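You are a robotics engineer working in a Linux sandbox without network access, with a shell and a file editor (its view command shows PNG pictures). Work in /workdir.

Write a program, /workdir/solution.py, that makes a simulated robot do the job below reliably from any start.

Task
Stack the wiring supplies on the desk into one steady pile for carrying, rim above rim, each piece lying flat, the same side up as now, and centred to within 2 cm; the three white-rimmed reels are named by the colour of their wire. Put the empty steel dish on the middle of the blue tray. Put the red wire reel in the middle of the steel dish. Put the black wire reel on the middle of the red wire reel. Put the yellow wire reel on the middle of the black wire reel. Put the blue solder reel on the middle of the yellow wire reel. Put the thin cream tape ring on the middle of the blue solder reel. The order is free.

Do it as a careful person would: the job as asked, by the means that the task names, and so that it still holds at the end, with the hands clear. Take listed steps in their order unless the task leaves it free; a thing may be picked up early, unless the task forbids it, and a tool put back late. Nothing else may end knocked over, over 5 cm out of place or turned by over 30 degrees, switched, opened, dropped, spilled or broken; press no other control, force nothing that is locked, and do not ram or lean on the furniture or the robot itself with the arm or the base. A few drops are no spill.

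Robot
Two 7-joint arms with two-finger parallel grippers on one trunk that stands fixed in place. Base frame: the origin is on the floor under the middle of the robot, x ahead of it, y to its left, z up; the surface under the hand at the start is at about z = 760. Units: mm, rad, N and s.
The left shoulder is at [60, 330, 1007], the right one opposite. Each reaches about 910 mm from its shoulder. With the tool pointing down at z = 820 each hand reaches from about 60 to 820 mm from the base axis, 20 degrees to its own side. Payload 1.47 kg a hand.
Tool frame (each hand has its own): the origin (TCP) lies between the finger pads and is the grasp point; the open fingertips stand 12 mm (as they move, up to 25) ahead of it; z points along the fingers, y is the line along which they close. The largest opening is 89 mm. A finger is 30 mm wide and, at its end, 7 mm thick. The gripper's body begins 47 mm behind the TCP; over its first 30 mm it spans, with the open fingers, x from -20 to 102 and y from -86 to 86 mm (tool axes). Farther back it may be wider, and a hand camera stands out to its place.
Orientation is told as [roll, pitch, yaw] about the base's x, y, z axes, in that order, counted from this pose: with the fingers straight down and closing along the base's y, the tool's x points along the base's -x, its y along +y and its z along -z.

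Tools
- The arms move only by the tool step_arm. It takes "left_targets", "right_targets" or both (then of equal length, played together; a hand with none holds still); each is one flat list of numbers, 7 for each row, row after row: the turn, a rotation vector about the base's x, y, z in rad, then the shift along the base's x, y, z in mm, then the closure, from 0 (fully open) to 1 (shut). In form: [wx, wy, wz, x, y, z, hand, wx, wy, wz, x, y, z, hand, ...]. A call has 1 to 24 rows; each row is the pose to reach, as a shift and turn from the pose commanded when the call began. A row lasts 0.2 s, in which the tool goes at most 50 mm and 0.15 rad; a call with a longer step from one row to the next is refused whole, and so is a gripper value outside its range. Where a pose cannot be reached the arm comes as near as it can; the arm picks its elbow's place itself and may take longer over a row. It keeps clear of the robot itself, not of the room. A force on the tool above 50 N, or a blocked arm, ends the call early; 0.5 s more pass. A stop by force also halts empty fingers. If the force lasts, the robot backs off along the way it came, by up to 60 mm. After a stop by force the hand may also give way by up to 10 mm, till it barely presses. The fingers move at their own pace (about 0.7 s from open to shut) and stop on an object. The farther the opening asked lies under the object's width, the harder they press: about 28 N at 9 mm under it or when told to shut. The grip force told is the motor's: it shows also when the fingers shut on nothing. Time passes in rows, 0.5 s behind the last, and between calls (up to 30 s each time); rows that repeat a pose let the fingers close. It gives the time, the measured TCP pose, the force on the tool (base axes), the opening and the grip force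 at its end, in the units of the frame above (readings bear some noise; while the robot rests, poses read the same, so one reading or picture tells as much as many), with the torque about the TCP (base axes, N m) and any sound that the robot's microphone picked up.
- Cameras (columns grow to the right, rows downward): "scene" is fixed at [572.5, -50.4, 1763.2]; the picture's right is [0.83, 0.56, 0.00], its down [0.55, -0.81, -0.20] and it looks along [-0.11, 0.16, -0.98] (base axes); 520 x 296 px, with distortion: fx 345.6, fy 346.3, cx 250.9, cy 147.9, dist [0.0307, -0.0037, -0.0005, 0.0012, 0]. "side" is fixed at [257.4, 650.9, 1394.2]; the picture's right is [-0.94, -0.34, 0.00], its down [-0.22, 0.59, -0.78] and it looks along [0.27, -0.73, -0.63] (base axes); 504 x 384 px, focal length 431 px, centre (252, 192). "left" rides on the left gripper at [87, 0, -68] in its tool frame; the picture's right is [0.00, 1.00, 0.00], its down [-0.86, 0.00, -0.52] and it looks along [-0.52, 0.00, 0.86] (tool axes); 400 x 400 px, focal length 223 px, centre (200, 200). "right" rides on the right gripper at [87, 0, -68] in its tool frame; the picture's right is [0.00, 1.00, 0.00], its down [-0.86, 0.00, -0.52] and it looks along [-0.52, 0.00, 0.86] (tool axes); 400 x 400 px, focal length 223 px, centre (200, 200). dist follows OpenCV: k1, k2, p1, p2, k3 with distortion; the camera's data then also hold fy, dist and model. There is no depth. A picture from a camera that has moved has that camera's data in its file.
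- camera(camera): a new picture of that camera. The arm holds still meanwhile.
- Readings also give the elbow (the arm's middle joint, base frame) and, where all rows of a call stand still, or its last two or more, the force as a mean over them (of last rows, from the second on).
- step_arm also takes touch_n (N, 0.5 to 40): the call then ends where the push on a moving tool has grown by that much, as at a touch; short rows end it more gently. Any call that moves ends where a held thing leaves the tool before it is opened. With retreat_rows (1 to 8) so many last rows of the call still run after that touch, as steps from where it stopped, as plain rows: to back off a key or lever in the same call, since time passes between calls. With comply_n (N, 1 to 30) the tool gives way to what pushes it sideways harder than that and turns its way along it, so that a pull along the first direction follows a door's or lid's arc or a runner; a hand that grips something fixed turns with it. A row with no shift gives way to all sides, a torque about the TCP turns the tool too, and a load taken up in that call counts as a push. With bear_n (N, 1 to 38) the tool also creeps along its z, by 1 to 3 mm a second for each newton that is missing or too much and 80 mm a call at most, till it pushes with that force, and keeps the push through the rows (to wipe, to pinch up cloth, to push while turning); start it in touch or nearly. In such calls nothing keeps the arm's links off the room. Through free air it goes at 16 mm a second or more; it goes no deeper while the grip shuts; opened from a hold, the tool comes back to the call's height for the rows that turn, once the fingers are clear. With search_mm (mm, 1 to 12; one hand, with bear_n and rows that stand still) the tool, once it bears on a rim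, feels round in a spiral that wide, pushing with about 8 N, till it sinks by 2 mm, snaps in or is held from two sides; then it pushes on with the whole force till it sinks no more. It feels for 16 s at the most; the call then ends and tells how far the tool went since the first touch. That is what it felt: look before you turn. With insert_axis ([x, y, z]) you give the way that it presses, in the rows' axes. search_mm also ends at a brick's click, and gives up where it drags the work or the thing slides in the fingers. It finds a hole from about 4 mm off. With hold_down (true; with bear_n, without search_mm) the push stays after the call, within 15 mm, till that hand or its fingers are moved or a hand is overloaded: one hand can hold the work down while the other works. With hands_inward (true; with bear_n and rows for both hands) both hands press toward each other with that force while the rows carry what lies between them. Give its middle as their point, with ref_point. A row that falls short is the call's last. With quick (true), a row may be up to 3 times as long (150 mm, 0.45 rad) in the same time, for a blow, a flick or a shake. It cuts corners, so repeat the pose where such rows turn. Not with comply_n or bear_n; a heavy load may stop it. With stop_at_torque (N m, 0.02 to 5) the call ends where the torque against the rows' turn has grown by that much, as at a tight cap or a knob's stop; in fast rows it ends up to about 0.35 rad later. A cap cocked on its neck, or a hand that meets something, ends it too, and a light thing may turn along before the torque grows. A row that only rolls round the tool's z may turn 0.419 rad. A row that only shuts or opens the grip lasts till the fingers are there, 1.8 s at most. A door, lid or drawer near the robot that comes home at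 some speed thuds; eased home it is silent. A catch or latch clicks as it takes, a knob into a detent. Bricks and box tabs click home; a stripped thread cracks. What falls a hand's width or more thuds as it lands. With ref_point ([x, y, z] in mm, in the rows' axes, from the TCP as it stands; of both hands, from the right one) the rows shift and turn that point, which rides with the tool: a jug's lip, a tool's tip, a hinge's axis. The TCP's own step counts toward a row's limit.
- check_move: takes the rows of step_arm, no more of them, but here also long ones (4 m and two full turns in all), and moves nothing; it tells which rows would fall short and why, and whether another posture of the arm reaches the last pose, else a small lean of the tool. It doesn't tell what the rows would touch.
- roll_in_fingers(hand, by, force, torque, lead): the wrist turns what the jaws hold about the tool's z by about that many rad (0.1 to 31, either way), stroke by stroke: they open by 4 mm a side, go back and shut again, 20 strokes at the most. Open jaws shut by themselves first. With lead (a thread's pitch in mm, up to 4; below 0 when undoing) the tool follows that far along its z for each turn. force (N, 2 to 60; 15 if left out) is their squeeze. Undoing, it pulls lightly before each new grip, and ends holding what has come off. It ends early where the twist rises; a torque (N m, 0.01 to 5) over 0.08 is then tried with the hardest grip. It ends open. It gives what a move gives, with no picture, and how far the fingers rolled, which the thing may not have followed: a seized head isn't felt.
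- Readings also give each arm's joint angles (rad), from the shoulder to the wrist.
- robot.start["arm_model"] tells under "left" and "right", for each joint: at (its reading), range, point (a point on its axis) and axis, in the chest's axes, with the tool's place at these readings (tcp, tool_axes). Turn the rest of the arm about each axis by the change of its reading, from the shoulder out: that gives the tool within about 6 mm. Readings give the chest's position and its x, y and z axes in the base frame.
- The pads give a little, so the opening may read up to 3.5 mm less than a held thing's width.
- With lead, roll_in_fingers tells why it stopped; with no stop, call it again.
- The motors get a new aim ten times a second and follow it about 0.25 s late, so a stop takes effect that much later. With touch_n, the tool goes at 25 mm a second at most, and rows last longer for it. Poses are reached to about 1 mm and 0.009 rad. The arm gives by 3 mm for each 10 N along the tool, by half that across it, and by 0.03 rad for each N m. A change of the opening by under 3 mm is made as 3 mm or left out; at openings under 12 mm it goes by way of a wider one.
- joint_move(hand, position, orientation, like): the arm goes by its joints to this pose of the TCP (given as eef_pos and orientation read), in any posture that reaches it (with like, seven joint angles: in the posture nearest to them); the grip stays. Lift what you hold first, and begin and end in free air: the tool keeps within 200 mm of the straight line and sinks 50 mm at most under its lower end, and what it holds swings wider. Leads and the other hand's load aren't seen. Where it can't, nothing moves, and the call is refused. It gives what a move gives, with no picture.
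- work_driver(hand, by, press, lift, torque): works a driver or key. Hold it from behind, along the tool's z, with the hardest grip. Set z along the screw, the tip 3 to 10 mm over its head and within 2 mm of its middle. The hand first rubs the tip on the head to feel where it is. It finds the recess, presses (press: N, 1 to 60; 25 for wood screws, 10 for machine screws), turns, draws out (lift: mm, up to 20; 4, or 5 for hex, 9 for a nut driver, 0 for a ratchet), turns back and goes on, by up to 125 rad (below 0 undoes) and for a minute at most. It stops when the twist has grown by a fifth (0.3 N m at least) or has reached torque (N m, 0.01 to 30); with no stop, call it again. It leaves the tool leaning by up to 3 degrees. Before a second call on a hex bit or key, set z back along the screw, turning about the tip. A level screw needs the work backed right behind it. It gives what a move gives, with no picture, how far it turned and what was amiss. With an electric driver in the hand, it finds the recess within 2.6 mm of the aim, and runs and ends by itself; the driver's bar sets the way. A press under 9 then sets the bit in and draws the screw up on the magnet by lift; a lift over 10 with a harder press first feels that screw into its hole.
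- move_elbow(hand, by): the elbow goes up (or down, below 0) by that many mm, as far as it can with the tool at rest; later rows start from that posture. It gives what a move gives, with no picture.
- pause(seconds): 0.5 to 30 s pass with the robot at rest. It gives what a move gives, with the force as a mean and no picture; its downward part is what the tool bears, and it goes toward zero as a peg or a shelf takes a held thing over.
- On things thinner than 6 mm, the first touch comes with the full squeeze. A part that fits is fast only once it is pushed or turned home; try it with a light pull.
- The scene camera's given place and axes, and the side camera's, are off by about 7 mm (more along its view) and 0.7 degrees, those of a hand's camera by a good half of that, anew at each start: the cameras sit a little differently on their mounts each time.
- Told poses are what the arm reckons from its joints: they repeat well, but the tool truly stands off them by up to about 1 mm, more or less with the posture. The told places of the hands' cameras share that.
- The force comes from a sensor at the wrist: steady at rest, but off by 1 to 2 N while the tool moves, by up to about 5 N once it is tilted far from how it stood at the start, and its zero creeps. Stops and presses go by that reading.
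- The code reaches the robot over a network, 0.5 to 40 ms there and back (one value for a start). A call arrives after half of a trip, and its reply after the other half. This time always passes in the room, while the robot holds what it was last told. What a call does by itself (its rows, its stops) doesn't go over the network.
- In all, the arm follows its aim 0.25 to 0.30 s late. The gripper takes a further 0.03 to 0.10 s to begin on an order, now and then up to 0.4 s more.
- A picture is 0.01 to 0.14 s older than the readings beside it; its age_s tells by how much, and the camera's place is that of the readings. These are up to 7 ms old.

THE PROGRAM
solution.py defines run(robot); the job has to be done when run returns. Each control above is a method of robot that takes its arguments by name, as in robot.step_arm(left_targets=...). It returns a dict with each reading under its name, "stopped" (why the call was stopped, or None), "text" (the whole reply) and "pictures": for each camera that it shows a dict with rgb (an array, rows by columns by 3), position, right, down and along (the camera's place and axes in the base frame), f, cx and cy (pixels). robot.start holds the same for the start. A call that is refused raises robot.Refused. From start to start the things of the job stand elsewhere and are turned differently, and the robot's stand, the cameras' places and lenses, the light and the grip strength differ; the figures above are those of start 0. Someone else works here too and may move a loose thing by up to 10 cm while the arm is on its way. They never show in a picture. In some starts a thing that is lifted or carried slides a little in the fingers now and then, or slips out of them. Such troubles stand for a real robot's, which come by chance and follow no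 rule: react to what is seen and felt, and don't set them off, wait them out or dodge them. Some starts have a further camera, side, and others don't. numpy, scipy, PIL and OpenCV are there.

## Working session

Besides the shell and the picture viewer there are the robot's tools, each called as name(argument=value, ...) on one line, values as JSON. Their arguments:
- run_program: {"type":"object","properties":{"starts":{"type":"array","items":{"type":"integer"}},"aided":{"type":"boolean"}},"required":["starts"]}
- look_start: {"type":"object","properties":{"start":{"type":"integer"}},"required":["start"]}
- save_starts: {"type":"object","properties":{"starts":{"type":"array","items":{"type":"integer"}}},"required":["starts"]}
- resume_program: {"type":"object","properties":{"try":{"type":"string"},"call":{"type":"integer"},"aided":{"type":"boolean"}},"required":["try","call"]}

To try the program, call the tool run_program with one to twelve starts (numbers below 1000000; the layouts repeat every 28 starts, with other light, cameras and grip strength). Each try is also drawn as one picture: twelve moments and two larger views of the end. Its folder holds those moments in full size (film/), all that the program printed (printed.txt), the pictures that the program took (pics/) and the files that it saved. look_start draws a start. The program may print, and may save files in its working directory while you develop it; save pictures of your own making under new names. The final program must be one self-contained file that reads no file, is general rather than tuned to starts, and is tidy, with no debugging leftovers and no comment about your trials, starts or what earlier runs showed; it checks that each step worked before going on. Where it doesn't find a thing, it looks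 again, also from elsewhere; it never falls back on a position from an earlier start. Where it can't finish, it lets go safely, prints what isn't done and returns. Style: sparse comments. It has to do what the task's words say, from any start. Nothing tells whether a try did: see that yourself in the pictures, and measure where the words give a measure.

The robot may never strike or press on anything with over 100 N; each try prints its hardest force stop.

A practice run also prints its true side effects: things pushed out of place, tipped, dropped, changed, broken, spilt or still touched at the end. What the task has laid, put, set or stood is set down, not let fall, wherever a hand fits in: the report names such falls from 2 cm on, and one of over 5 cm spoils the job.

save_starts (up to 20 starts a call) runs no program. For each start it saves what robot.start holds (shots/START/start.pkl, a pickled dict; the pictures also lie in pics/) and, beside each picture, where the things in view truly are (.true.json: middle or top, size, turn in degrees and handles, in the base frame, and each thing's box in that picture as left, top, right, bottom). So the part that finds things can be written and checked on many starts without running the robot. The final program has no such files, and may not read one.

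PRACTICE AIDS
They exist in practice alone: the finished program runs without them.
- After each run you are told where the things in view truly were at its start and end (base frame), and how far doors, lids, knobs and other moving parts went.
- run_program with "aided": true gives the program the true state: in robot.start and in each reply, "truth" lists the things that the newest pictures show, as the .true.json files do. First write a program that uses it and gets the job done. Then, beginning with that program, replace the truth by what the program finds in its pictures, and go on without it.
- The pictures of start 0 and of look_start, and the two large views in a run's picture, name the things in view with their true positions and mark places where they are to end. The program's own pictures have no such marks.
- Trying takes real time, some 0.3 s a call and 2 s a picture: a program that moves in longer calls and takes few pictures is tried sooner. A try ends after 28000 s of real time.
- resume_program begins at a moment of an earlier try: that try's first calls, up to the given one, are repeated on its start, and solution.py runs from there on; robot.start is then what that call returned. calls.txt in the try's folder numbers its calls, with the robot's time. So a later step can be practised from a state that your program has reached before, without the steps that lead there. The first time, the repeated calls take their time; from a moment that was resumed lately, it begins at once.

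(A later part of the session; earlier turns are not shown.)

run_program(starts=[112,113,114,115,116,117,118,119,120,121,122,123])

```text
start 112: the program ran to its end; ended at 366 s after 189 calls; force stops 0; side effects: none; picture: runs/022_start112/film.png
truly, at the start (base frame, mm): steel dish middle [408.0, 169.0, 776.0], turned -32.0 degrees; parts tray middle [490.0, -20.0, 770.0], turned 90.0 degrees; wire reel middle [608.0, 42.0, 776.0], turned 145.0 degrees; wire reel middle [494.0, -149.0, 776.0], turned 57.0 degrees; wire reel middle [652.0, -72.0, 776.0], turned -37.0 degrees; solder reel middle [319.0, -18.0, 773.0], turned -108.0 degrees; tape roll middle [827.0, 124.0, 762.0], turned 13.0 degrees; charging lead plug middle [598.0, 236.0, 763.0], turned -82.0 degrees; screen wipe middle [625.0, 150.0, 763.0], its own corners [[649.0, 134.0, 762.0], [646.0, 169.0, 762.0], [601.0, 166.0, 767.0], [605.0, 131.0, 771.0]], 100% lying open; lens protector pack middle [718.0, 254.0, 807.0], turned 105.0 degrees; screen wipe middle [628.0, 129.0, 762.0], its own corners [[668.0, 123.0, 760.0], [620.0, 168.0, 761.0], [590.0, 134.0, 771.0], [636.0, 89.0, 762.0]], 100% lying open; screen wipe middle [651.0, 121.0, 761.0], its own corners [[689.0, 108.0, 761.0], [678.0, 151.0, 760.0], [614.0, 134.0, 765.0], [625.0, 91.0, 763.0]], 100% lying open; charging lead middle [517.0, 281.0, 762.0]; camera glass sleeve middle [733.0, 283.0, 804.0], turned 94.0 degrees; phone charger middle [734.0, 192.0, 770.0], turned 88.0 degrees; lens film card middle [621.0, 330.0, 761.0], turned 75.0 degrees
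truly, at the end (base frame, mm): steel dish middle [490.0, -19.0, 780.0], turned -52.0 degrees; parts tray middle [490.0, -20.0, 770.0], turned 90.0 degrees; wire reel middle [491.0, -19.0, 784.0], turned 126.0 degrees; wire reel middle [490.0, -19.0, 816.0], turned 107.0 degrees; wire reel middle [490.0, -19.0, 848.0], turned -18.0 degrees; solder reel middle [489.0, -18.0, 877.0], turned -118.0 degrees; tape roll middle [488.0, -18.0, 892.0], turned -19.0 degrees; microfibre cloth middle [447.0, -418.0, 761.0], its own corners [[548.0, -498.0, 761.0], [529.0, -322.0, 761.0], [352.0, -340.0, 761.0], [371.0, -516.0, 761.0]], 100% lying open; charging lead middle [517.0, 281.0, 762.0]; video signal meter middle [540.0, 570.0, 992.0], turned 85.0 degrees; channel dial middle [565.0, 586.0, 985.0], turned to 0.0 degrees (shut 0.0, open 180.0)
truly, parts that move: channel dial turns from 0 (shut) to 180 (open) degrees: 0 at the start, 0 to 0 on the way, 0 at the end; flight stack case lid turns from 0 (shut) to 170 (open) degrees: -0 at the start, -0 to -0 on the way, -0 at the end; first drone motor bell turns from 0 (shut) to 360 (open) degrees: -0 at the start, -0 to -0 on the way, -0 at the end; second drone motor bell turns from 0 (shut) to 360 (open) degrees: 0 at the start, 0 to 0 on the way, 0 at the end
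[189 t366] The pile is complete.
calls 189 pics 57 cpu 44 wall 436

start 113: the program ran to its end; ended at 447 s after 206 calls; force stops 0; side effects: none; picture: runs/022_start113/film.png
truly, at the start (base frame, mm): steel dish middle [403.0, 223.0, 776.0], turned 172.0 degrees; parts tray middle [363.0, -223.0, 770.0], turned 67.0 degrees; wire reel middle [604.0, -1.0, 776.0], turned -167.0 degrees; wire reel middle [510.0, -190.0, 776.0], turned 90.0 degrees; wire reel middle [597.0, -160.0, 776.0], turned -91.0 degrees; solder reel middle [337.0, -48.0, 773.0], turned -1.0 degrees; tape roll middle [837.0, 282.0, 762.0], turned -17.0 degrees; charging lead middle [517.0, 281.0, 762.0]; charging lead plug middle [598.0, 236.0, 763.0], turned -82.0 degrees; screen wipe middle [625.0, 150.0, 763.0], its own corners [[649.0, 134.0, 762.0], [646.0, 169.0, 762.0], [601.0, 166.0, 767.0], [605.0, 131.0, 771.0]], 100% lying open; screen wipe middle [628.0, 129.0, 762.0], its own corners [[668.0, 123.0, 760.0], [620.0, 168.0, 761.0], [590.0, 134.0, 771.0], [636.0, 89.0, 762.0]], 100% lying open; screen wipe middle [651.0, 121.0, 761.0], its own corners [[689.0, 108.0, 761.0], [678.0, 151.0, 760.0], [614.0, 134.0, 765.0], [625.0, 91.0, 763.0]], 100% lying open; lens film card middle [621.0, 330.0, 761.0], turned 75.0 degrees; lens protector pack middle [718.0, 254.0, 807.0], turned 105.0 degrees; screen protector sleeve middle [606.0, 375.0, 763.0], turned 85.0 degrees; microfibre cloth middle [447.0, -418.0, 761.0], its own corners [[548.0, -498.0, 761.0], [529.0, -322.0, 761.0], [352.0, -340.0, 761.0], [371.0, -516.0, 761.0]], 100% lying open
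truly, at the end (base frame, mm): steel dish middle [363.0, -222.0, 780.0], turned 132.0 degrees; parts tray middle [363.0, -223.0, 770.0], turned 67.0 degrees; wire reel middle [364.0, -223.0, 784.0], turned 172.0 degrees; wire reel middle [365.0, -223.0, 816.0], turned 80.0 degrees; wire reel middle [365.0, -224.0, 848.0], turned -102.0 degrees; solder reel middle [364.0, -224.0, 877.0], turned -30.0 degrees; tape roll middle [363.0, -224.0, 892.0], turned -99.0 degrees; microfibre cloth middle [447.0, -418.0, 761.0], its own corners [[548.0, -498.0, 761.0], [529.0, -322.0, 761.0], [352.0, -340.0, 761.0], [371.0, -516.0, 761.0]], 100% lying open; charging lead middle [517.0, 281.0, 762.0]; video signal meter middle [540.0, 570.0, 992.0], turned 85.0 degrees; channel dial middle [565.0, 586.0, 985.0], turned to 0.0 degrees (shut 0.0, open 180.0)
truly, parts that move: channel dial turns from 0 (shut) to 180 (open) degrees: 0 at the start, 0 to 0 on the way, 0 at the end; flight stack case lid turns from 0 (shut) to 170 (open) degrees: -0 at the start, -0 to -0 on the way, -0 at the end; first drone motor bell turns from 0 (shut) to 360 (open) degrees: -0 at the start, -0 to -0 on the way, -0 at the end; second drone motor bell turns from 0 (shut) to 360 (open) degrees: 0 at the start, 0 to 0 on the way, 0 at the end
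[122 t249] Setback: the yellow wire reel is not where it was
[206 t447] The pile is complete.
calls 206 pics 60 cpu 76 wall 541

start 114: the program ran to its end; ended at 501 s after 263 calls; force stops 0; side effects: none; picture: runs/022_start114/film.png
truly, at the start (base frame, mm): steel dish middle [286.0, 186.0, 776.0], turned 108.0 degrees; parts tray middle [287.0, -195.0, 770.0], turned 175.0 degrees; wire reel middle [554.0, -3.0, 776.0], turned -133.0 degrees; wire reel middle [445.0, -219.0, 776.0], turned -179.0 degrees; wire reel middle [554.0, -112.0, 776.0], turned -132.0 degrees; solder reel middle [268.0, -23.0, 773.0], turned 162.0 degrees; tape roll middle [743.0, 67.0, 762.0], turned -148.0 degrees; microfibre cloth middle [397.0, -418.0, 761.0], its own corners [[498.0, -498.0, 761.0], [479.0, -322.0, 761.0], [302.0, -340.0, 761.0], [321.0, -516.0, 761.0]], 100% lying open; charging lead middle [467.0, 281.0, 762.0]; charging lead plug middle [548.0, 236.0, 763.0], turned -82.0 degrees; screen wipe middle [575.0, 150.0, 763.0], its own corners [[599.0, 134.0, 762.0], [596.0, 169.0, 762.0], [551.0, 166.0, 767.0], [555.0, 131.0, 771.0]], 100% lying open; screen wipe middle [578.0, 129.0, 762.0], its own corners [[618.0, 123.0, 760.0], [570.0, 168.0, 761.0], [540.0, 134.0, 771.0], [586.0, 89.0, 762.0]], 100% lying open; screen wipe middle [601.0, 121.0, 761.0], its own corners [[639.0, 108.0, 761.0], [628.0, 151.0, 760.0], [564.0, 134.0, 765.0], [575.0, 91.0, 763.0]], 100% lying open; screen wipe middle [599.0, -416.0, 761.0], its own corners [[625.0, -417.0, 763.0], [616.0, -397.0, 763.0], [574.0, -416.0, 761.0], [583.0, -436.0, 761.0]], 100% lying open; lens protector pack middle [668.0, 254.0, 807.0], turned 105.0 degrees; lens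 film card middle [571.0, 330.0, 761.0], turned 75.0 degrees
truly, at the end (base frame, mm): steel dish middle [289.0, -195.0, 780.0], turned 148.0 degrees; parts tray middle [287.0, -195.0, 770.0], turned 175.0 degrees; wire reel middle [288.0, -195.0, 784.0], turned -126.0 degrees; wire reel middle [288.0, -195.0, 816.0], turned -169.0 degrees; wire reel middle [288.0, -195.0, 848.0], turned -125.0 degrees; solder reel middle [288.0, -194.0, 877.0], turned 132.0 degrees; tape roll middle [286.0, -194.0, 892.0], turned 153.0 degrees; microfibre cloth middle [397.0, -418.0, 761.0], its own corners [[498.0, -498.0, 761.0], [479.0, -322.0, 761.0], [302.0, -340.0, 761.0], [321.0, -516.0, 761.0]], 100% lying open; charging lead middle [467.0, 281.0, 762.0]; video signal meter middle [490.0, 570.0, 992.0], turned 85.0 degrees; channel dial middle [515.0, 586.0, 985.0], turned to 0.0 degrees (shut 0.0, open 180.0); charging lead plug middle [548.0, 236.0, 763.0], turned -82.0 degrees; screen protector sleeve middle [556.0, 375.0, 763.0], turned 85.0 degrees; lens film card middle [571.0, 330.0, 761.0], turned 75.0 degrees; screen protector sleeve middle [577.0, 378.0, 765.0], turned 84.0 degrees
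truly, parts that move: channel dial turns from 0 (shut) to 180 (open) degrees: 0 at the start, 0 to 0 on the way, 0 at the end; flight stack case lid turns from 0 (shut) to 170 (open) degrees: -0 at the start, -0 to -0 on the way, -0 at the end; first drone motor bell turns from 0 (shut) to 360 (open) degrees: -0 at the start, -0 to -0 on the way, -0 at the end; second drone motor bell turns from 0 (shut) to 360 (open) degrees: 0 at the start, 0 to 0 on the way, 0 at the end
[128 t254] Setback: the yellow wire reel slipped out of the fingers
[136 t268] Setback: the yellow wire reel is not where it was
[263 t500] The pile is complete.
calls 263 pics 89 cpu 58 wall 550

start 115: the program ran to its end; ended at 362 s after 189 calls; force stops 0; side effects: none; picture: runs/022_start115/film.png
truly, at the start (base frame, mm): steel dish middle [473.0, 198.0, 776.0], turned -65.0 degrees; parts tray middle [440.0, -20.0, 770.0], turned 90.0 degrees; wire reel middle [540.0, -30.0, 776.0], turned 102.0 degrees; wire reel middle [424.0, -192.0, 776.0], turned -130.0 degrees; wire reel middle [607.0, -128.0, 776.0], turned 169.0 degrees; solder reel middle [324.0, -62.0, 773.0], turned -170.0 degrees; tape roll middle [748.0, 63.0, 762.0], turned -80.0 degrees; charging lead middle [467.0, 281.0, 762.0]; screen wipe middle [575.0, 150.0, 763.0], its own corners [[599.0, 134.0, 762.0], [596.0, 169.0, 762.0], [551.0, 166.0, 767.0], [555.0, 131.0, 771.0]], 100% lying open; charging lead plug middle [548.0, 236.0, 763.0], turned -82.0 degrees; screen wipe middle [578.0, 129.0, 762.0], its own corners [[618.0, 123.0, 760.0], [570.0, 168.0, 761.0], [540.0, 134.0, 771.0], [586.0, 89.0, 762.0]], 100% lying open; screen wipe middle [601.0, 121.0, 761.0], its own corners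 [[639.0, 108.0, 761.0], [628.0, 151.0, 760.0], [564.0, 134.0, 765.0], [575.0, 91.0, 763.0]], 100% lying open; lens protector pack middle [668.0, 254.0, 807.0], turned 105.0 degrees; lens film card middle [571.0, 330.0, 761.0], turned 75.0 degrees; suction cup middle [672.0, 127.0, 770.0], turned 90.0 degrees; phone charger middle [684.0, 192.0, 770.0], turned 88.0 degrees
truly, at the end (base frame, mm): steel dish middle [439.0, -19.0, 780.0], turned -85.0 degrees; parts tray middle [440.0, -20.0, 770.0], turned 90.0 degrees; wire reel middle [439.0, -19.0, 784.0], turned 177.0 degrees; wire reel middle [439.0, -19.0, 816.0], turned -110.0 degrees; wire reel middle [439.0, -19.0, 848.0], turned -171.0 degrees; solder reel middle [439.0, -19.0, 877.0], turned -179.0 degrees; tape roll middle [438.0, -20.0, 892.0], turned -117.0 degrees; microfibre cloth middle [397.0, -418.0, 761.0], its own corners [[498.0, -498.0, 761.0], [479.0, -322.0, 761.0], [302.0, -340.0, 761.0], [321.0, -516.0, 761.0]], 100% lying open; charging lead middle [467.0, 281.0, 762.0]; video signal meter middle [490.0, 570.0, 992.0], turned 85.0 degrees; charging lead plug middle [548.0, 236.0, 763.0], turned -82.0 degrees; screen protector sleeve middle [556.0, 375.0, 763.0], turned 85.0 degrees; lens film card middle [571.0, 330.0, 761.0], turned 75.0 degrees; screen protector sleeve middle [577.0, 378.0, 765.0], turned 84.0 degrees; charging lead plug middle [556.0, 135.0, 763.0], turned -80.0 degrees
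truly, parts that move: flight stack case lid turns from 0 (shut) to 170 (open) degrees: -0 at the start, -0 to -0 on the way, -0 at the end; first drone motor bell turns from 0 (shut) to 360 (open) degrees: -0 at the start, -0 to -0 on the way, -0 at the end; second drone motor bell turns from 0 (shut) to 360 (open) degrees: 0 at the start, 0 to 0 on the way, 0 at the end
[86 t190] Setback: the red wire reel is not where it was
[189 t362] The pile is complete.
calls 189 pics 58 cpu 43 wall 446

start 116: the program ran to its end; ended at 371 s after 189 calls; force stops 0; side effects: none; picture: runs/022_start116/film.png
truly, at the start (base frame, mm): steel dish middle [407.0, 152.0, 776.0], turned 145.0 degrees; parts tray middle [440.0, -20.0, 770.0], turned 90.0 degrees; wire reel middle [573.0, -31.0, 776.0], turned -169.0 degrees; wire reel middle [336.0, -196.0, 776.0], turned 135.0 degrees; wire reel middle [560.0, -130.0, 776.0], turned 90.0 degrees; solder reel middle [315.0, -3.0, 773.0], turned -15.0 degrees; tape roll middle [723.0, 10.0, 762.0], turned 13.0 degrees; charging lead middle [467.0, 281.0, 762.0]; charging lead plug middle [548.0, 236.0, 763.0], turned -82.0 degrees; screen wipe middle [575.0, 150.0, 763.0], its own corners [[599.0, 134.0, 762.0], [596.0, 169.0, 762.0], [551.0, 166.0, 767.0], [555.0, 131.0, 771.0]], 100% lying open; screen wipe middle [578.0, 129.0, 762.0], its own corners [[618.0, 123.0, 760.0], [570.0, 168.0, 761.0], [540.0, 134.0, 771.0], [586.0, 89.0, 762.0]], 100% lying open; screen wipe middle [599.0, -416.0, 761.0], its own corners [[625.0, -417.0, 763.0], [616.0, -397.0, 763.0], [574.0, -416.0, 761.0], [583.0, -436.0, 761.0]], 100% lying open; microfibre cloth middle [397.0, -418.0, 761.0], its own corners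 [[498.0, -498.0, 761.0], [479.0, -322.0, 761.0], [302.0, -340.0, 761.0], [321.0, -516.0, 761.0]], 100% lying open; screen wipe middle [601.0, 121.0, 761.0], its own corners [[639.0, 108.0, 761.0], [628.0, 151.0, 760.0], [564.0, 134.0, 765.0], [575.0, 91.0, 763.0]], 100% lying open; lens protector pack middle [668.0, 254.0, 807.0], turned 105.0 degrees; lens film card middle [571.0, 330.0, 761.0], turned 75.0 degrees
truly, at the end (base frame, mm): steel dish middle [440.0, -19.0, 780.0], turned 135.0 degrees; parts tray middle [440.0, -20.0, 770.0], turned 90.0 degrees; wire reel middle [440.0, -20.0, 784.0], turned -107.0 degrees; wire reel middle [442.0, -20.0, 816.0], turned 145.0 degrees; wire reel middle [441.0, -20.0, 848.0], turned 110.0 degrees; solder reel middle [441.0, -19.0, 877.0], turned -25.0 degrees; tape roll middle [440.0, -21.0, 892.0], turned 23.0 degrees; microfibre cloth middle [397.0, -418.0, 761.0], its own corners [[498.0, -498.0, 761.0], [479.0, -322.0, 761.0], [302.0, -340.0, 761.0], [321.0, -516.0, 761.0]], 100% lying open; charging lead middle [467.0, 281.0, 762.0]; charging lead plug middle [548.0, 236.0, 763.0], turned -82.0 degrees; screen protector sleeve middle [556.0, 375.0, 763.0], turned 85.0 degrees; lens film card middle [571.0, 330.0, 761.0], turned 75.0 degrees; screen protector sleeve middle [577.0, 378.0, 765.0], turned 84.0 degrees; charging lead plug middle [556.0, 135.0, 763.0], turned -80.0 degrees
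truly, parts that move: flight stack case lid turns from 0 (shut) to 170 (open) degrees: -0 at the start, -0 to -0 on the way, -0 at the end; first drone motor bell turns from 0 (shut) to 360 (open) degrees: -0 at the start, -0 to -0 on the way, -0 at the end; second drone motor bell turns from 0 (shut) to 360 (open) degrees: 0 at the start, 0 to 0 on the way, 0 at the end
[189 t371] The pile is complete.
calls 189 pics 57 cpu 43 wall 445

start 117: the program ran to its end; ended at 386 s after 205 calls; force stops 0; side effects: none; picture: runs/022_start117/film.png
truly, at the start (base frame, mm): steel dish middle [296.0, 144.0, 776.0], turned -125.0 degrees; parts tray middle [410.0, -72.0, 770.0], turned -4.0 degrees; wire reel middle [570.0, 0.0, 776.0], turned 90.0 degrees; wire reel middle [384.0, -199.0, 776.0], turned 71.0 degrees; wire reel middle [571.0, -111.0, 776.0], turned -17.0 degrees; solder reel middle [289.0, 14.0, 773.0], turned 115.0 degrees; tape roll middle [598.0, 208.0, 762.0], turned 134.0 degrees; charging lead middle [467.0, 281.0, 762.0]; charging lead plug middle [548.0, 236.0, 763.0], turned -82.0 degrees; screen wipe middle [575.0, 150.0, 763.0], its own corners [[599.0, 134.0, 762.0], [596.0, 169.0, 762.0], [551.0, 166.0, 767.0], [555.0, 131.0, 771.0]], 100% lying open; screen wipe middle [578.0, 129.0, 762.0], its own corners [[618.0, 123.0, 760.0], [570.0, 168.0, 761.0], [540.0, 134.0, 771.0], [586.0, 89.0, 762.0]], 100% lying open; screen wipe middle [601.0, 121.0, 761.0], its own corners [[639.0, 108.0, 761.0], [628.0, 151.0, 760.0], [564.0, 134.0, 765.0], [575.0, 91.0, 763.0]], 100% lying open; lens film card middle [571.0, 330.0, 761.0], turned 75.0 degrees; lens protector pack middle [668.0, 254.0, 807.0], turned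 105.0 degrees; screen protector sleeve middle [556.0, 375.0, 763.0], turned 85.0 degrees; screen protector sleeve middle [577.0, 378.0, 765.0], turned 84.0 degrees
truly, at the end (base frame, mm): steel dish middle [411.0, -71.0, 780.0], turned -75.0 degrees; parts tray middle [410.0, -72.0, 770.0], turned -4.0 degrees; wire reel middle [411.0, -71.0, 784.0], turned 79.0 degrees; wire reel middle [412.0, -71.0, 816.0], turned 100.0 degrees; wire reel middle [412.0, -71.0, 848.0], turned 3.0 degrees; solder reel middle [412.0, -72.0, 877.0], turned 108.0 degrees; tape roll middle [411.0, -74.0, 892.0], turned 140.0 degrees; microfibre cloth middle [397.0, -418.0, 761.0], its own corners [[498.0, -498.0, 761.0], [479.0, -322.0, 761.0], [302.0, -340.0, 761.0], [321.0, -516.0, 761.0]], 100% lying open; charging lead middle [467.0, 281.0, 762.0]; video signal meter middle [490.0, 570.0, 992.0], turned 85.0 degrees; channel dial middle [515.0, 586.0, 985.0], turned to 0.0 degrees (shut 0.0, open 180.0); charging lead plug middle [548.0, 236.0, 763.0], turned -82.0 degrees; screen protector sleeve middle [556.0, 375.0, 763.0], turned 85.0 degrees; lens film card middle [571.0, 330.0, 761.0], turned 75.0 degrees; screen protector sleeve middle [577.0, 378.0, 765.0], turned 84.0 degrees
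truly, parts that move: flight stack case lid turns from 0 (shut) to 170 (open) degrees: -0 at the start, -0 to -0 on the way, -0 at the end; first drone motor bell turns from 0 (shut) to 360 (open) degrees: -0 at the start, -0 to -0 on the way, -0 at the end; second drone motor bell turns from 0 (shut) to 360 (open) degrees: 0 at the start, 0 to 0 on the way, 0 at the end; channel dial turns from 0 (shut) to 180 (open) degrees: 0 at the start, 0 to 0 on the way, 0 at the end
[167 t311] Setback: the blue solder reel slipped out of the fingers
[205 t386] The pile is complete.
calls 205 pics 63 cpu 47 wall 466

start 118: the program ran to its end; ended at 357 s after 186 calls; force stops 0; side effects: none; picture: runs/022_start118/film.png
truly, at the start (base frame, mm): steel dish middle [460.0, 220.0, 776.0], turned 42.0 degrees; parts tray middle [401.0, -198.0, 770.0], turned -1.0 degrees; wire reel middle [683.0, -69.0, 776.0], turned -131.0 degrees; wire reel middle [556.0, -182.0, 776.0], turned -15.0 degrees; wire reel middle [653.0, -167.0, 776.0], turned 106.0 degrees; solder reel middle [358.0, 17.0, 773.0], turned 115.0 degrees; tape roll middle [546.0, 42.0, 762.0], turned -160.0 degrees; microfibre cloth middle [497.0, -418.0, 761.0], its own corners [[598.0, -498.0, 761.0], [579.0, -322.0, 761.0], [402.0, -340.0, 761.0], [421.0, -516.0, 761.0]], 100% lying open; charging lead middle [567.0, 281.0, 762.0]; screen wipe middle [675.0, 150.0, 763.0], its own corners [[699.0, 134.0, 762.0], [696.0, 169.0, 762.0], [651.0, 166.0, 767.0], [655.0, 131.0, 771.0]], 100% lying open; screen wipe middle [678.0, 129.0, 762.0], its own corners [[718.0, 123.0, 760.0], [670.0, 168.0, 761.0], [640.0, 134.0, 771.0], [686.0, 89.0, 762.0]], 100% lying open; screen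 wipe middle [699.0, -416.0, 761.0], its own corners [[725.0, -417.0, 763.0], [716.0, -397.0, 763.0], [674.0, -416.0, 761.0], [683.0, -436.0, 761.0]], 100% lying open; charging lead plug middle [648.0, 236.0, 763.0], turned -82.0 degrees; screen wipe middle [701.0, 121.0, 761.0], its own corners [[739.0, 108.0, 761.0], [728.0, 151.0, 760.0], [664.0, 134.0, 765.0], [675.0, 91.0, 763.0]], 100% lying open; lens film card middle [671.0, 330.0, 761.0], turned 75.0 degrees; suction cup middle [772.0, 127.0, 770.0], turned 90.0 degrees
truly, at the end (base frame, mm): steel dish middle [401.0, -197.0, 780.0], turned 72.0 degrees; parts tray middle [401.0, -198.0, 770.0], turned -1.0 degrees; wire reel middle [401.0, -197.0, 784.0], turned -102.0 degrees; wire reel middle [401.0, -198.0, 816.0], turned -15.0 degrees; wire reel middle [400.0, -198.0, 848.0], turned 105.0 degrees; solder reel middle [401.0, -199.0, 877.0], turned 105.0 degrees; tape roll middle [399.0, -198.0, 892.0], turned 169.0 degrees; microfibre cloth middle [497.0, -418.0, 761.0], its own corners [[598.0, -498.0, 761.0], [579.0, -322.0, 761.0], [402.0, -340.0, 761.0], [421.0, -516.0, 761.0]], 100% lying open; charging lead middle [567.0, 281.0, 762.0]; video signal meter middle [590.0, 570.0, 992.0], turned 85.0 degrees
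truly, parts that move: channel dial turns from 0 (shut) to 180 (open) degrees: 0 at the start, 0 to 0 on the way, 0 at the end; flight stack case lid turns from 0 (shut) to 170 (open) degrees: -0 at the start, -0 to -0 on the way, -0 at the end; first drone motor bell turns from 0 (shut) to 360 (open) degrees: -0 at the start, -0 to -0 on the way, -0 at the end; second drone motor bell turns from 0 (shut) to 360 (open) degrees: 0 at the start, 0 to 0 on the way, 0 at the end
[186 t357] The pile is complete.
calls 186 pics 57 cpu 44 wall 451

start 119: the program ran to its end; ended at 416 s after 212 calls; force stops 0; side effects: none; picture: runs/022_start119/film.png
truly, at the start (base frame, mm): steel dish middle [345.0, 237.0, 776.0], turned 14.0 degrees; parts tray middle [284.0, -139.0, 770.0], turned 131.0 degrees; wire reel middle [549.0, -23.0, 776.0], turned -98.0 degrees; wire reel middle [460.0, -190.0, 776.0], turned 90.0 degrees; wire reel middle [600.0, -167.0, 776.0], turned 128.0 degrees; solder reel middle [262.0, -9.0, 773.0], turned -59.0 degrees; tape roll middle [490.0, 99.0, 762.0], turned -39.0 degrees; charging lead middle [467.0, 281.0, 762.0]; screen wipe middle [575.0, 150.0, 763.0], its own corners [[599.0, 134.0, 762.0], [596.0, 169.0, 762.0], [551.0, 166.0, 767.0], [555.0, 131.0, 771.0]], 100% lying open; charging lead plug middle [548.0, 236.0, 763.0], turned -82.0 degrees; screen wipe middle [578.0, 129.0, 762.0], its own corners [[618.0, 123.0, 760.0], [570.0, 168.0, 761.0], [540.0, 134.0, 771.0], [586.0, 89.0, 762.0]], 100% lying open; screen wipe middle [601.0, 121.0, 761.0], its own corners [[639.0, 108.0, 761.0], [628.0, 151.0, 760.0], [564.0, 134.0, 765.0], [575.0, 91.0, 763.0]], 100% lying open; lens protector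 pack middle [668.0, 254.0, 807.0], turned 105.0 degrees; lens film card middle [571.0, 330.0, 761.0], turned 75.0 degrees; suction cup middle [672.0, 127.0, 770.0], turned 90.0 degrees; phone charger middle [684.0, 192.0, 770.0], turned 88.0 degrees
truly, at the end (base frame, mm): steel dish middle [285.0, -138.0, 780.0], turned 4.0 degrees; parts tray middle [284.0, -139.0, 770.0], turned 131.0 degrees; wire reel middle [285.0, -138.0, 784.0], turned -155.0 degrees; wire reel middle [286.0, -138.0, 816.0], turned 115.0 degrees; wire reel middle [285.0, -137.0, 848.0], turned 153.0 degrees; solder reel middle [286.0, -137.0, 877.0], turned -29.0 degrees; tape roll middle [285.0, -137.0, 892.0], turned -14.0 degrees; microfibre cloth middle [397.0, -418.0, 761.0], its own corners [[498.0, -498.0, 761.0], [479.0, -322.0, 761.0], [302.0, -340.0, 761.0], [321.0, -516.0, 761.0]], 100% lying open; charging lead middle [467.0, 281.0, 762.0]; video signal meter middle [490.0, 570.0, 992.0], turned 85.0 degrees; charging lead plug middle [548.0, 236.0, 763.0], turned -82.0 degrees; screen protector sleeve middle [556.0, 375.0, 763.0], turned 85.0 degrees; lens film card middle [571.0, 330.0, 761.0], turned 75.0 degrees; screen protector sleeve middle [577.0, 378.0, 765.0], turned 84.0 degrees
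truly, parts that move: flight stack case lid turns from 0 (shut) to 170 (open) degrees: -0 at the start, -0 to -0 on the way, -0 at the end; first drone motor bell turns from 0 (shut) to 360 (open) degrees: -0 at the start, -0 to -0 on the way, -0 at the end; second drone motor bell turns from 0 (shut) to 360 (open) degrees: 0 at the start, 0 to 0 on the way, 0 at the end
[85 t192] Setback: the red wire reel is not where it was
[119 t258] Setback: the black wire reel slipped out of the fingers
[212 t416] The pile is complete.
calls 212 pics 64 cpu 48 wall 474

start 120: the program ran to its end; ended at 390 s after 204 calls; force stops 0; side effects: none; picture: runs/022_start120/film.png
truly, at the start (base frame, mm): steel dish middle [317.0, 195.0, 776.0], turned 121.0 degrees; parts tray middle [311.0, -182.0, 770.0], turned -104.0 degrees; wire reel middle [570.0, 0.0, 776.0], turned 90.0 degrees; wire reel middle [423.0, -217.0, 776.0], turned -96.0 degrees; wire reel middle [571.0, -168.0, 776.0], turned -128.0 degrees; solder reel middle [279.0, -13.0, 773.0], turned 163.0 degrees; tape roll middle [654.0, 21.0, 762.0], turned -164.0 degrees; screen wipe middle [599.0, -416.0, 761.0], its own corners [[625.0, -417.0, 763.0], [616.0, -397.0, 763.0], [574.0, -416.0, 761.0], [583.0, -436.0, 761.0]], 100% lying open; microfibre cloth middle [397.0, -418.0, 761.0], its own corners [[498.0, -498.0, 761.0], [479.0, -322.0, 761.0], [302.0, -340.0, 761.0], [321.0, -516.0, 761.0]], 100% lying open; charging lead middle [467.0, 281.0, 762.0]; charging lead plug middle [548.0, 236.0, 763.0], turned -82.0 degrees; data lead middle [863.0, -370.0, 942.0]; screen wipe middle [575.0, 150.0, 763.0], its own corners [[599.0, 134.0, 762.0], [596.0, 169.0, 762.0],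 [551.0, 166.0, 767.0], [555.0, 131.0, 771.0]], 100% lying open; screen wipe middle [578.0, 129.0, 762.0], its own corners [[618.0, 123.0, 760.0], [570.0, 168.0, 761.0], [540.0, 134.0, 771.0], [586.0, 89.0, 762.0]], 100% lying open; screen wipe middle [601.0, 121.0, 761.0], its own corners [[639.0, 108.0, 761.0], [628.0, 151.0, 760.0], [564.0, 134.0, 765.0], [575.0, 91.0, 763.0]], 100% lying open; lens protector pack middle [668.0, 254.0, 807.0], turned 105.0 degrees
truly, at the end (base frame, mm): steel dish middle [310.0, -182.0, 780.0], turned 92.0 degrees; parts tray middle [311.0, -182.0, 770.0], turned -104.0 degrees; wire reel middle [309.0, -183.0, 784.0], turned 71.0 degrees; wire reel middle [309.0, -183.0, 816.0], turned -86.0 degrees; wire reel middle [310.0, -184.0, 848.0], turned -133.0 degrees; solder reel middle [309.0, -184.0, 877.0], turned 133.0 degrees; tape roll middle [310.0, -183.0, 892.0], turned 135.0 degrees; microfibre cloth middle [397.0, -418.0, 761.0], its own corners [[498.0, -498.0, 761.0], [479.0, -322.0, 761.0], [302.0, -340.0, 761.0], [321.0, -516.0, 761.0]], 100% lying open; charging lead middle [467.0, 281.0, 762.0]; video signal meter middle [490.0, 570.0, 992.0], turned 85.0 degrees; channel dial middle [515.0, 586.0, 985.0], turned to 0.0 degrees (shut 0.0, open 180.0); charging lead plug middle [548.0, 236.0, 763.0], turned -82.0 degrees; screen protector sleeve middle [556.0, 375.0, 763.0], turned 85.0 degrees; lens film card middle [571.0, 330.0, 761.0], turned 75.0 degrees; screen protector sleeve middle [577.0, 378.0, 765.0], turned 84.0 degrees
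truly, parts that move: channel dial turns from 0 (shut) to 180 (open) degrees: 0 at the start, 0 to 0 on the way, 0 at the end; flight stack case lid turns from 0 (shut) to 170 (open) degrees: -0 at the start, -0 to -0 on the way, -0 at the end; first drone motor bell turns from 0 (shut) to 360 (open) degrees: -0 at the start, -0 to -0 on the way, -0 at the end; second drone motor bell turns from 0 (shut) to 360 (open) degrees: 0 at the start, 0 to 0 on the way, 0 at the end
[129 t259] Setback: the yellow wire reel slipped out of the fingers
[204 t390] The pile is complete.
calls 204 pics 63 cpu 46 wall 459

start 121: the program ran to its end; ended at 357 s after 187 calls; force stops 0; side effects: none; picture: runs/022_start121/film.png
truly, at the start (base frame, mm): steel dish middle [422.0, 212.0, 776.0], turned 87.0 degrees; parts tray middle [330.0, -190.0, 770.0], turned 163.0 degrees; wire reel middle [588.0, 31.0, 776.0], turned -148.0 degrees; wire reel middle [491.0, -137.0, 776.0], turned -65.0 degrees; wire reel middle [606.0, -102.0, 776.0], turned 128.0 degrees; solder reel middle [283.0, -6.0, 773.0], turned -160.0 degrees; tape roll middle [438.0, 54.0, 762.0], turned 123.0 degrees; lens protector pack middle [668.0, 254.0, 807.0], turned 105.0 degrees; camera glass sleeve middle [683.0, 283.0, 804.0], turned 94.0 degrees; watch glass sleeve middle [700.0, 270.0, 796.0], turned 94.0 degrees; phone charger middle [684.0, 192.0, 770.0], turned 88.0 degrees; screen wipe middle [575.0, 150.0, 763.0], its own corners [[599.0, 134.0, 762.0], [596.0, 169.0, 762.0], [551.0, 166.0, 767.0], [555.0, 131.0, 771.0]], 100% lying open; charging lead plug middle [548.0, 236.0, 763.0], turned -82.0 degrees; screen wipe middle [578.0, 129.0, 762.0], its own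 corners [[618.0, 123.0, 760.0], [570.0, 168.0, 761.0], [540.0, 134.0, 771.0], [586.0, 89.0, 762.0]], 100% lying open; screen wipe middle [601.0, 121.0, 761.0], its own corners [[639.0, 108.0, 761.0], [628.0, 151.0, 760.0], [564.0, 134.0, 765.0], [575.0, 91.0, 763.0]], 100% lying open; packet rack middle [691.0, 268.0, 773.0], turned 105.0 degrees
truly, at the end (base frame, mm): steel dish middle [330.0, -188.0, 780.0], turned 106.0 degrees; parts tray middle [330.0, -190.0, 770.0], turned 163.0 degrees; wire reel middle [330.0, -188.0, 784.0], turned -167.0 degrees; wire reel middle [330.0, -187.0, 816.0], turned -56.0 degrees; wire reel middle [329.0, -188.0, 848.0], turned 138.0 degrees; solder reel middle [329.0, -187.0, 877.0], turned 171.0 degrees; tape roll middle [328.0, -187.0, 892.0], turned 79.0 degrees; microfibre cloth middle [397.0, -418.0, 761.0], its own corners [[498.0, -498.0, 761.0], [479.0, -322.0, 761.0], [302.0, -340.0, 761.0], [321.0, -516.0, 761.0]], 100% lying open; charging lead middle [467.0, 281.0, 762.0]; video signal meter middle [490.0, 570.0, 992.0], turned 85.0 degrees; channel dial middle [515.0, 586.0, 985.0], turned to 0.0 degrees (shut 0.0, open 180.0); charging lead plug middle [548.0, 236.0, 763.0], turned -82.0 degrees; screen protector sleeve middle [556.0, 375.0, 763.0], turned 85.0 degrees; lens film card middle [571.0, 330.0, 761.0], turned 75.0 degrees; screen protector sleeve middle [577.0, 378.0, 765.0], turned 84.0 degrees
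truly, parts that move: channel dial turns from 0 (shut) to 180 (open) degrees: 0 at the start, 0 to 0 on the way, 0 at the end; flight stack case lid turns from 0 (shut) to 170 (open) degrees: -0 at the start, -0 to -0 on the way, -0 at the end; first drone motor bell turns from 0 (shut) to 360 (open) degrees: -0 at the start, -0 to -0 on the way, -0 at the end; second drone motor bell turns from 0 (shut) to 360 (open) degrees: 0 at the start, 0 to 0 on the way, 0 at the end
[142 t284] Setback: the tape ring is not where it was
[187 t357] The pile is complete.
calls 187 pics 58 cpu 43 wall 451

start 122: the program ran to its end; ended at 340 s after 183 calls; force stops 0; side effects: none; picture: runs/022_start122/film.png
truly, at the start (base frame, mm): steel dish middle [469.0, 208.0, 776.0], turned -116.0 degrees; parts tray middle [414.0, 57.0, 770.0], turned -117.0 degrees; wire reel middle [570.0, 0.0, 776.0], turned 90.0 degrees; wire reel middle [405.0, -185.0, 776.0], turned -15.0 degrees; wire reel middle [605.0, -137.0, 776.0], turned -5.0 degrees; solder reel middle [243.0, -1.0, 773.0], turned 88.0 degrees; tape roll middle [538.0, 70.0, 762.0], turned 120.0 degrees; charging lead middle [467.0, 281.0, 762.0]; screen wipe middle [575.0, 150.0, 763.0], its own corners [[599.0, 134.0, 762.0], [596.0, 169.0, 762.0], [551.0, 166.0, 767.0], [555.0, 131.0, 771.0]], 100% lying open; charging lead plug middle [548.0, 236.0, 763.0], turned -82.0 degrees; screen wipe middle [578.0, 129.0, 762.0], its own corners [[618.0, 123.0, 760.0], [570.0, 168.0, 761.0], [540.0, 134.0, 771.0], [586.0, 89.0, 762.0]], 100% lying open; screen wipe middle [601.0, 121.0, 761.0], its own corners [[639.0, 108.0, 761.0], [628.0, 151.0, 760.0], [564.0, 134.0, 765.0], [575.0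, 91.0, 763.0]], 100% lying open; lens protector pack middle [668.0, 254.0, 807.0], turned 105.0 degrees; lens film card middle [571.0, 330.0, 761.0], turned 75.0 degrees; suction cup middle [672.0, 127.0, 770.0], turned 90.0 degrees; phone charger middle [684.0, 192.0, 770.0], turned 88.0 degrees
truly, at the end (base frame, mm): steel dish middle [413.0, 57.0, 780.0], turned -146.0 degrees; parts tray middle [414.0, 57.0, 770.0], turned -117.0 degrees; wire reel middle [413.0, 57.0, 784.0], turned 104.0 degrees; wire reel middle [414.0, 58.0, 816.0], turned 15.0 degrees; wire reel middle [413.0, 59.0, 848.0], turned 25.0 degrees; solder reel middle [415.0, 58.0, 877.0], turned 109.0 degrees; tape roll middle [411.0, 58.0, 892.0], turned 83.0 degrees; microfibre cloth middle [397.0, -418.0, 761.0], its own corners [[498.0, -498.0, 761.0], [479.0, -322.0, 761.0], [302.0, -340.0, 761.0], [321.0, -516.0, 761.0]], 100% lying open; charging lead middle [467.0, 281.0, 762.0]; video signal meter middle [490.0, 570.0, 992.0], turned 85.0 degrees; channel dial middle [515.0, 586.0, 985.0], turned to 0.0 degrees (shut 0.0, open 180.0); charging lead plug middle [548.0, 236.0, 763.0], turned -82.0 degrees; screen protector sleeve middle [556.0, 375.0, 763.0], turned 85.0 degrees; lens film card middle [571.0, 330.0, 761.0], turned 75.0 degrees; screen protector sleeve middle [577.0, 378.0, 765.0], turned 84.0 degrees
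truly, parts that move: channel dial turns from 0 (shut) to 180 (open) degrees: 0 at the start, 0 to 0 on the way, 0 at the end; flight stack case lid turns from 0 (shut) to 170 (open) degrees: -0 at the start, -0 to -0 on the way, -0 at the end; first drone motor bell turns from 0 (shut) to 360 (open) degrees: -0 at the start, -0 to -0 on the way, -0 at the end; second drone motor bell turns from 0 (shut) to 360 (open) degrees: 0 at the start, 0 to 0 on the way, 0 at the end
[78 t163] Setback: the red wire reel is not where it was
[183 t340] The pile is complete.
calls 183 pics 58 cpu 42 wall 424

start 123: the program ran to its end; ended at 436 s after 201 calls; force stops 0; side effects: none; picture: runs/022_start123/film.png
truly, at the start (base frame, mm): steel dish middle [474.0, 229.0, 776.0], turned 60.0 degrees; parts tray middle [339.0, -75.0, 770.0], turned 175.0 degrees; wire reel middle [620.0, 50.0, 776.0], turned 90.0 degrees; wire reel middle [414.0, -213.0, 776.0], turned 151.0 degrees; wire reel middle [618.0, -177.0, 776.0], turned 17.0 degrees; solder reel middle [333.0, 39.0, 773.0], turned -162.0 degrees; tape roll middle [828.0, 251.0, 762.0], turned 131.0 degrees; microfibre cloth middle [447.0, -368.0, 761.0], its own corners [[548.0, -448.0, 761.0], [529.0, -272.0, 761.0], [352.0, -290.0, 761.0], [371.0, -466.0, 761.0]], 100% lying open; charging lead middle [517.0, 331.0, 762.0]; screen wipe middle [625.0, 200.0, 763.0], its own corners [[649.0, 184.0, 762.0], [646.0, 219.0, 762.0], [601.0, 216.0, 767.0], [605.0, 181.0, 771.0]], 100% lying open; screen wipe middle [628.0, 179.0, 762.0], its own corners [[668.0, 173.0, 760.0], [620.0, 218.0, 761.0], [590.0, 184.0, 771.0], [636.0, 139.0, 762.0]], 100% lying open; charging lead plug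 middle [598.0, 286.0, 763.0], turned -82.0 degrees; screen wipe middle [651.0, 171.0, 761.0], its own corners [[689.0, 158.0, 761.0], [678.0, 201.0, 760.0], [614.0, 184.0, 765.0], [625.0, 141.0, 763.0]], 100% lying open; screen wipe middle [649.0, -366.0, 761.0], its own corners [[675.0, -367.0, 763.0], [666.0, -347.0, 763.0], [624.0, -366.0, 761.0], [633.0, -386.0, 761.0]], 100% lying open; lens protector pack middle [718.0, 304.0, 807.0], turned 105.0 degrees; suction cup middle [722.0, 177.0, 770.0], turned 90.0 degrees
truly, at the end (base frame, mm): steel dish middle [342.0, -75.0, 780.0], turned 84.0 degrees; parts tray middle [339.0, -75.0, 770.0], turned 175.0 degrees; wire reel middle [341.0, -76.0, 784.0], turned 75.0 degrees; wire reel middle [341.0, -76.0, 816.0], turned 171.0 degrees; wire reel middle [341.0, -76.0, 848.0], turned 36.0 degrees; solder reel middle [340.0, -77.0, 877.0], turned 137.0 degrees; tape roll middle [339.0, -76.0, 892.0], turned 24.0 degrees; microfibre cloth middle [447.0, -368.0, 761.0], its own corners [[548.0, -448.0, 761.0], [529.0, -272.0, 761.0], [352.0, -290.0, 761.0], [371.0, -466.0, 761.0]], 100% lying open; charging lead middle [517.0, 331.0, 762.0]; video signal meter middle [540.0, 620.0, 992.0], turned 85.0 degrees; charging lead plug middle [598.0, 286.0, 763.0], turned -82.0 degrees
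truly, parts that move: flight stack case lid turns from 0 (shut) to 170 (open) degrees: -0 at the start, -0 to -0 on the way, -0 at the end; second drone motor bell turns from 0 (shut) to 360 (open) degrees: 0 at the start, 0 to 0 on the way, 0 at the end; first drone motor bell turns from 0 (shut) to 360 (open) degrees: -0 at the start, -0 to -0 on the way, -0 at the end
[201 t436] The pile is complete.
calls 201 pics 59 cpu 70 wall 526
```

```bash
cd /workdir; awk -F'[][ ]' '$2>=120 && $2<=215' runs/022_start114/events.txt | grep -v "route" | cut -c1-190 | head -40; echo; awk -F'[][ ]' '$2>=160 && $2<=205' runs/022_start117/events.txt | grep -v "route" | cut -c1-190 | head -40
```

```text
[121 t245] recognise ('yellow wire reel', 1, ([554.2, -111.1, 792.0], 0.0, 100.0, 100.0)) cpu0.0
[123 t248] feel (False, 'goal', [554.2, -111.1, 787.9, -30.0, -0.0, 0.0], 'short', [0.5, 0.1, -0.5]) cpu0.0
[125 t251] pick ('yellow wire reel', [(61.6, [555.2, -110.6, 795.1, -29.8, -0.0, -0.2])]) cpu0.1
[125 t251] plan_setting [288.5, -194.4, 859.6, -20.0, -0.0, 0.0] cpu0.0
[126 t251] measure_load ([0.4, 0.7, 0.1], 'tilt', 0.0) cpu0.1
[126 t251] plan_lookout ([23.3, 86.9, 0.0], 'hazard', 0.0) cpu0.2
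[127 t253]    stop: stopped in row 5 (right hand): the held thing left the tool; the commanded pose is now the measured one
[128 t254] Setback: the yellow wire reel slipped out of the fingers
[133 t263] recount (4, [287.5, -193.5, 780.0], [288.2, -193.7, 832.0]) cpu0.3
[133 t263] plan_grasp ('yellow wire reel', 'right', [292.4, -199.6, 831.1, -48.5, -0.1, 4.4], 25.0) cpu0.2
[136 t268] recognise ('yellow wire reel', 1, None) cpu0.0
[136 t268] Setback: the yellow wire reel is not where it was
[141 t276] recognise ('yellow wire reel', 2, None) cpu0.0
[143 t282] recognise ('yellow wire reel', 2, None) cpu0.0
[143 t282] recognise ('yellow wire reel', 2, None) cpu0.0
[143 t282] recognise ('yellow wire reel', 1, None) cpu0.0
[143 t282] recognise ('yellow wire reel', 1, None) cpu0.0
[143 t282] recognise ('yellow wire reel', 1, None) cpu0.0
[194 t373] plan_grasp ('yellow wire reel', 'right', [537.5, -111.3, 787.9, -30.0, -0.0, 0.0], 25.0) cpu0.0
[199 t390] recognise ('yellow wire reel', 1, ([537.3, -111.6, 792.0], 0.0, 100.0, 100.0)) cpu0.0
[201 t394] feel (False, 'goal', [537.3, -111.6, 787.9, -30.0, -0.0, 0.0], 'short', [0.2, 0.3, -0.3]) cpu0.0
[203 t396] pick ('yellow wire reel', [(62.0, [537.1, -111.7, 795.7, -29.9, 0.4, -0.1])]) cpu14.2
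[203 t396] plan_setting [288.2, -193.7, 859.5, -20.0, 0.4, 0.0] cpu0.0
[204 t396] measure_load ([-0.0, 0.8, -4.5], 'tilt', 0.2) cpu0.1
[204 t396] plan_lookout ([23.3, 86.9, 0.0], 'hazard', 0.0) cpu0.2
[206 t401] measure_load ([-0.0, 0.6, -4.5], 'tilt', 0.1) cpu0.1
[208 t404] measure_load ([-0.0, 0.5, -4.5], 'tilt', 0.3) cpu0.1
[209 t406]    stop: stopped in row 9 (right hand): the force on the tool changed by as much as was asked; the commanded pose now lies on the row's line, as far along as t
[210 t407] feel (True, 'goal', [288.1, -194.7, 828.5, -20.3, 0.2, 0.3], 'short', [-0.2, 0.1, 30.9]) cpu0.0
[214 t412] stack ([288.3, -194.1, 832.0], ('yellow wire reel', [288.2, -193.9, 864.0])) cpu0.1
[214 t412] plan_grasp ('tape ring', 'left', [747.5, 70.0, 789.3, 30.0, 20.0, 0.0], 25.0) cpu0.1

[160 t302] recognise ('blue solder reel', 1, ([287.2, 14.0, 786.0], 0.0, 100.0, 100.0)) cpu0.0
[162 t305] feel (False, 'goal', [287.2, 14.0, 787.9, 0.0, -0.0, 0.0], 'short', [0.3, 0.3, -0.2]) cpu0.0
[164 t308] pick ('blue solder reel', [(53.6, [287.4, 14.4, 796.0, 0.0, -0.1, 0.0])]) cpu0.1
[164 t308] plan_setting [411.3, -71.3, 891.8, 0.0, -0.1, 0.0] cpu0.0
[165 t308] measure_load ([0.3, 0.0, 1.8], 'tilt', 0.1) cpu0.1
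[165 t308] plan_lookout ([-23.3, 86.9, 0.0], 'hazard', 0.0) cpu0.2
[166 t310]    stop: stopped in row 5 (left hand): the held thing left the tool; the commanded pose is now the measured one
[167 t311] Setback: the blue solder reel slipped out of the fingers
[174 t326] recount (5, [408.5, -70.8, 780.0], [411.0, -71.2, 864.0]) cpu0.4
[180 t340] recognise ('blue solder reel', 2, ([285.9, 10.8, 786.0], 0.0, 100.0, 100.0)) cpu0.0
[180 t340] plan_grasp ('blue solder reel', 'left', [285.9, 10.8, 787.9, 0.0, -0.0, 0.0], 25.0) cpu0.0
[183 t348] recognise ('blue solder reel', 1, ([285.3, 10.6, 786.0], 0.0, 100.0, 100.0)) cpu0.0
[185 t352] feel (False, 'goal', [285.3, 10.6, 787.9, 0.0, -0.0, 0.0], 'short', [0.1, 0.0, -0.5]) cpu0.0
[187 t354] pick ('blue solder reel', [(52.8, [285.1, 10.8, 795.9, -0.3, 0.4, -0.0])]) cpu2.9
[187 t354] plan_setting [411.0, -71.2, 891.5, 0.0, 0.4, 0.0] cpu0.0
[188 t354] measure_load ([0.0, 0.0, 1.5], 'tilt', 0.0) cpu0.0
[188 t354] plan_lookout ([-23.3, 86.9, 0.0], 'hazard', 0.0) cpu0.2
[190 t359] measure_load ([0.0, 0.0, 1.5], 'tilt', 0.0) cpu0.0
[192 t361] measure_load ([0.0, 0.0, 1.5], 'tilt', 0.0) cpu0.0
[193 t363]    stop: stopped in row 8 (left hand): the force on the tool changed by as much as was asked; the commanded pose now lies on the row's line, as far along as th
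[194 t364] feel (True, 'goal', [409.8, -71.6, 864.5, 0.1, 0.4, 0.0], 'short', [-0.2, 0.2, 26.9]) cpu0.0
[198 t369] stack ([409.8, -71.6, 864.0], ('blue solder reel', [409.8, -71.6, 890.0])) cpu0.1
[204 t382] recount (7, [408.6, -70.8, 780.0], [411.4, -73.8, 895.0]) cpu0.4
[205 t386] The pile is complete.
```

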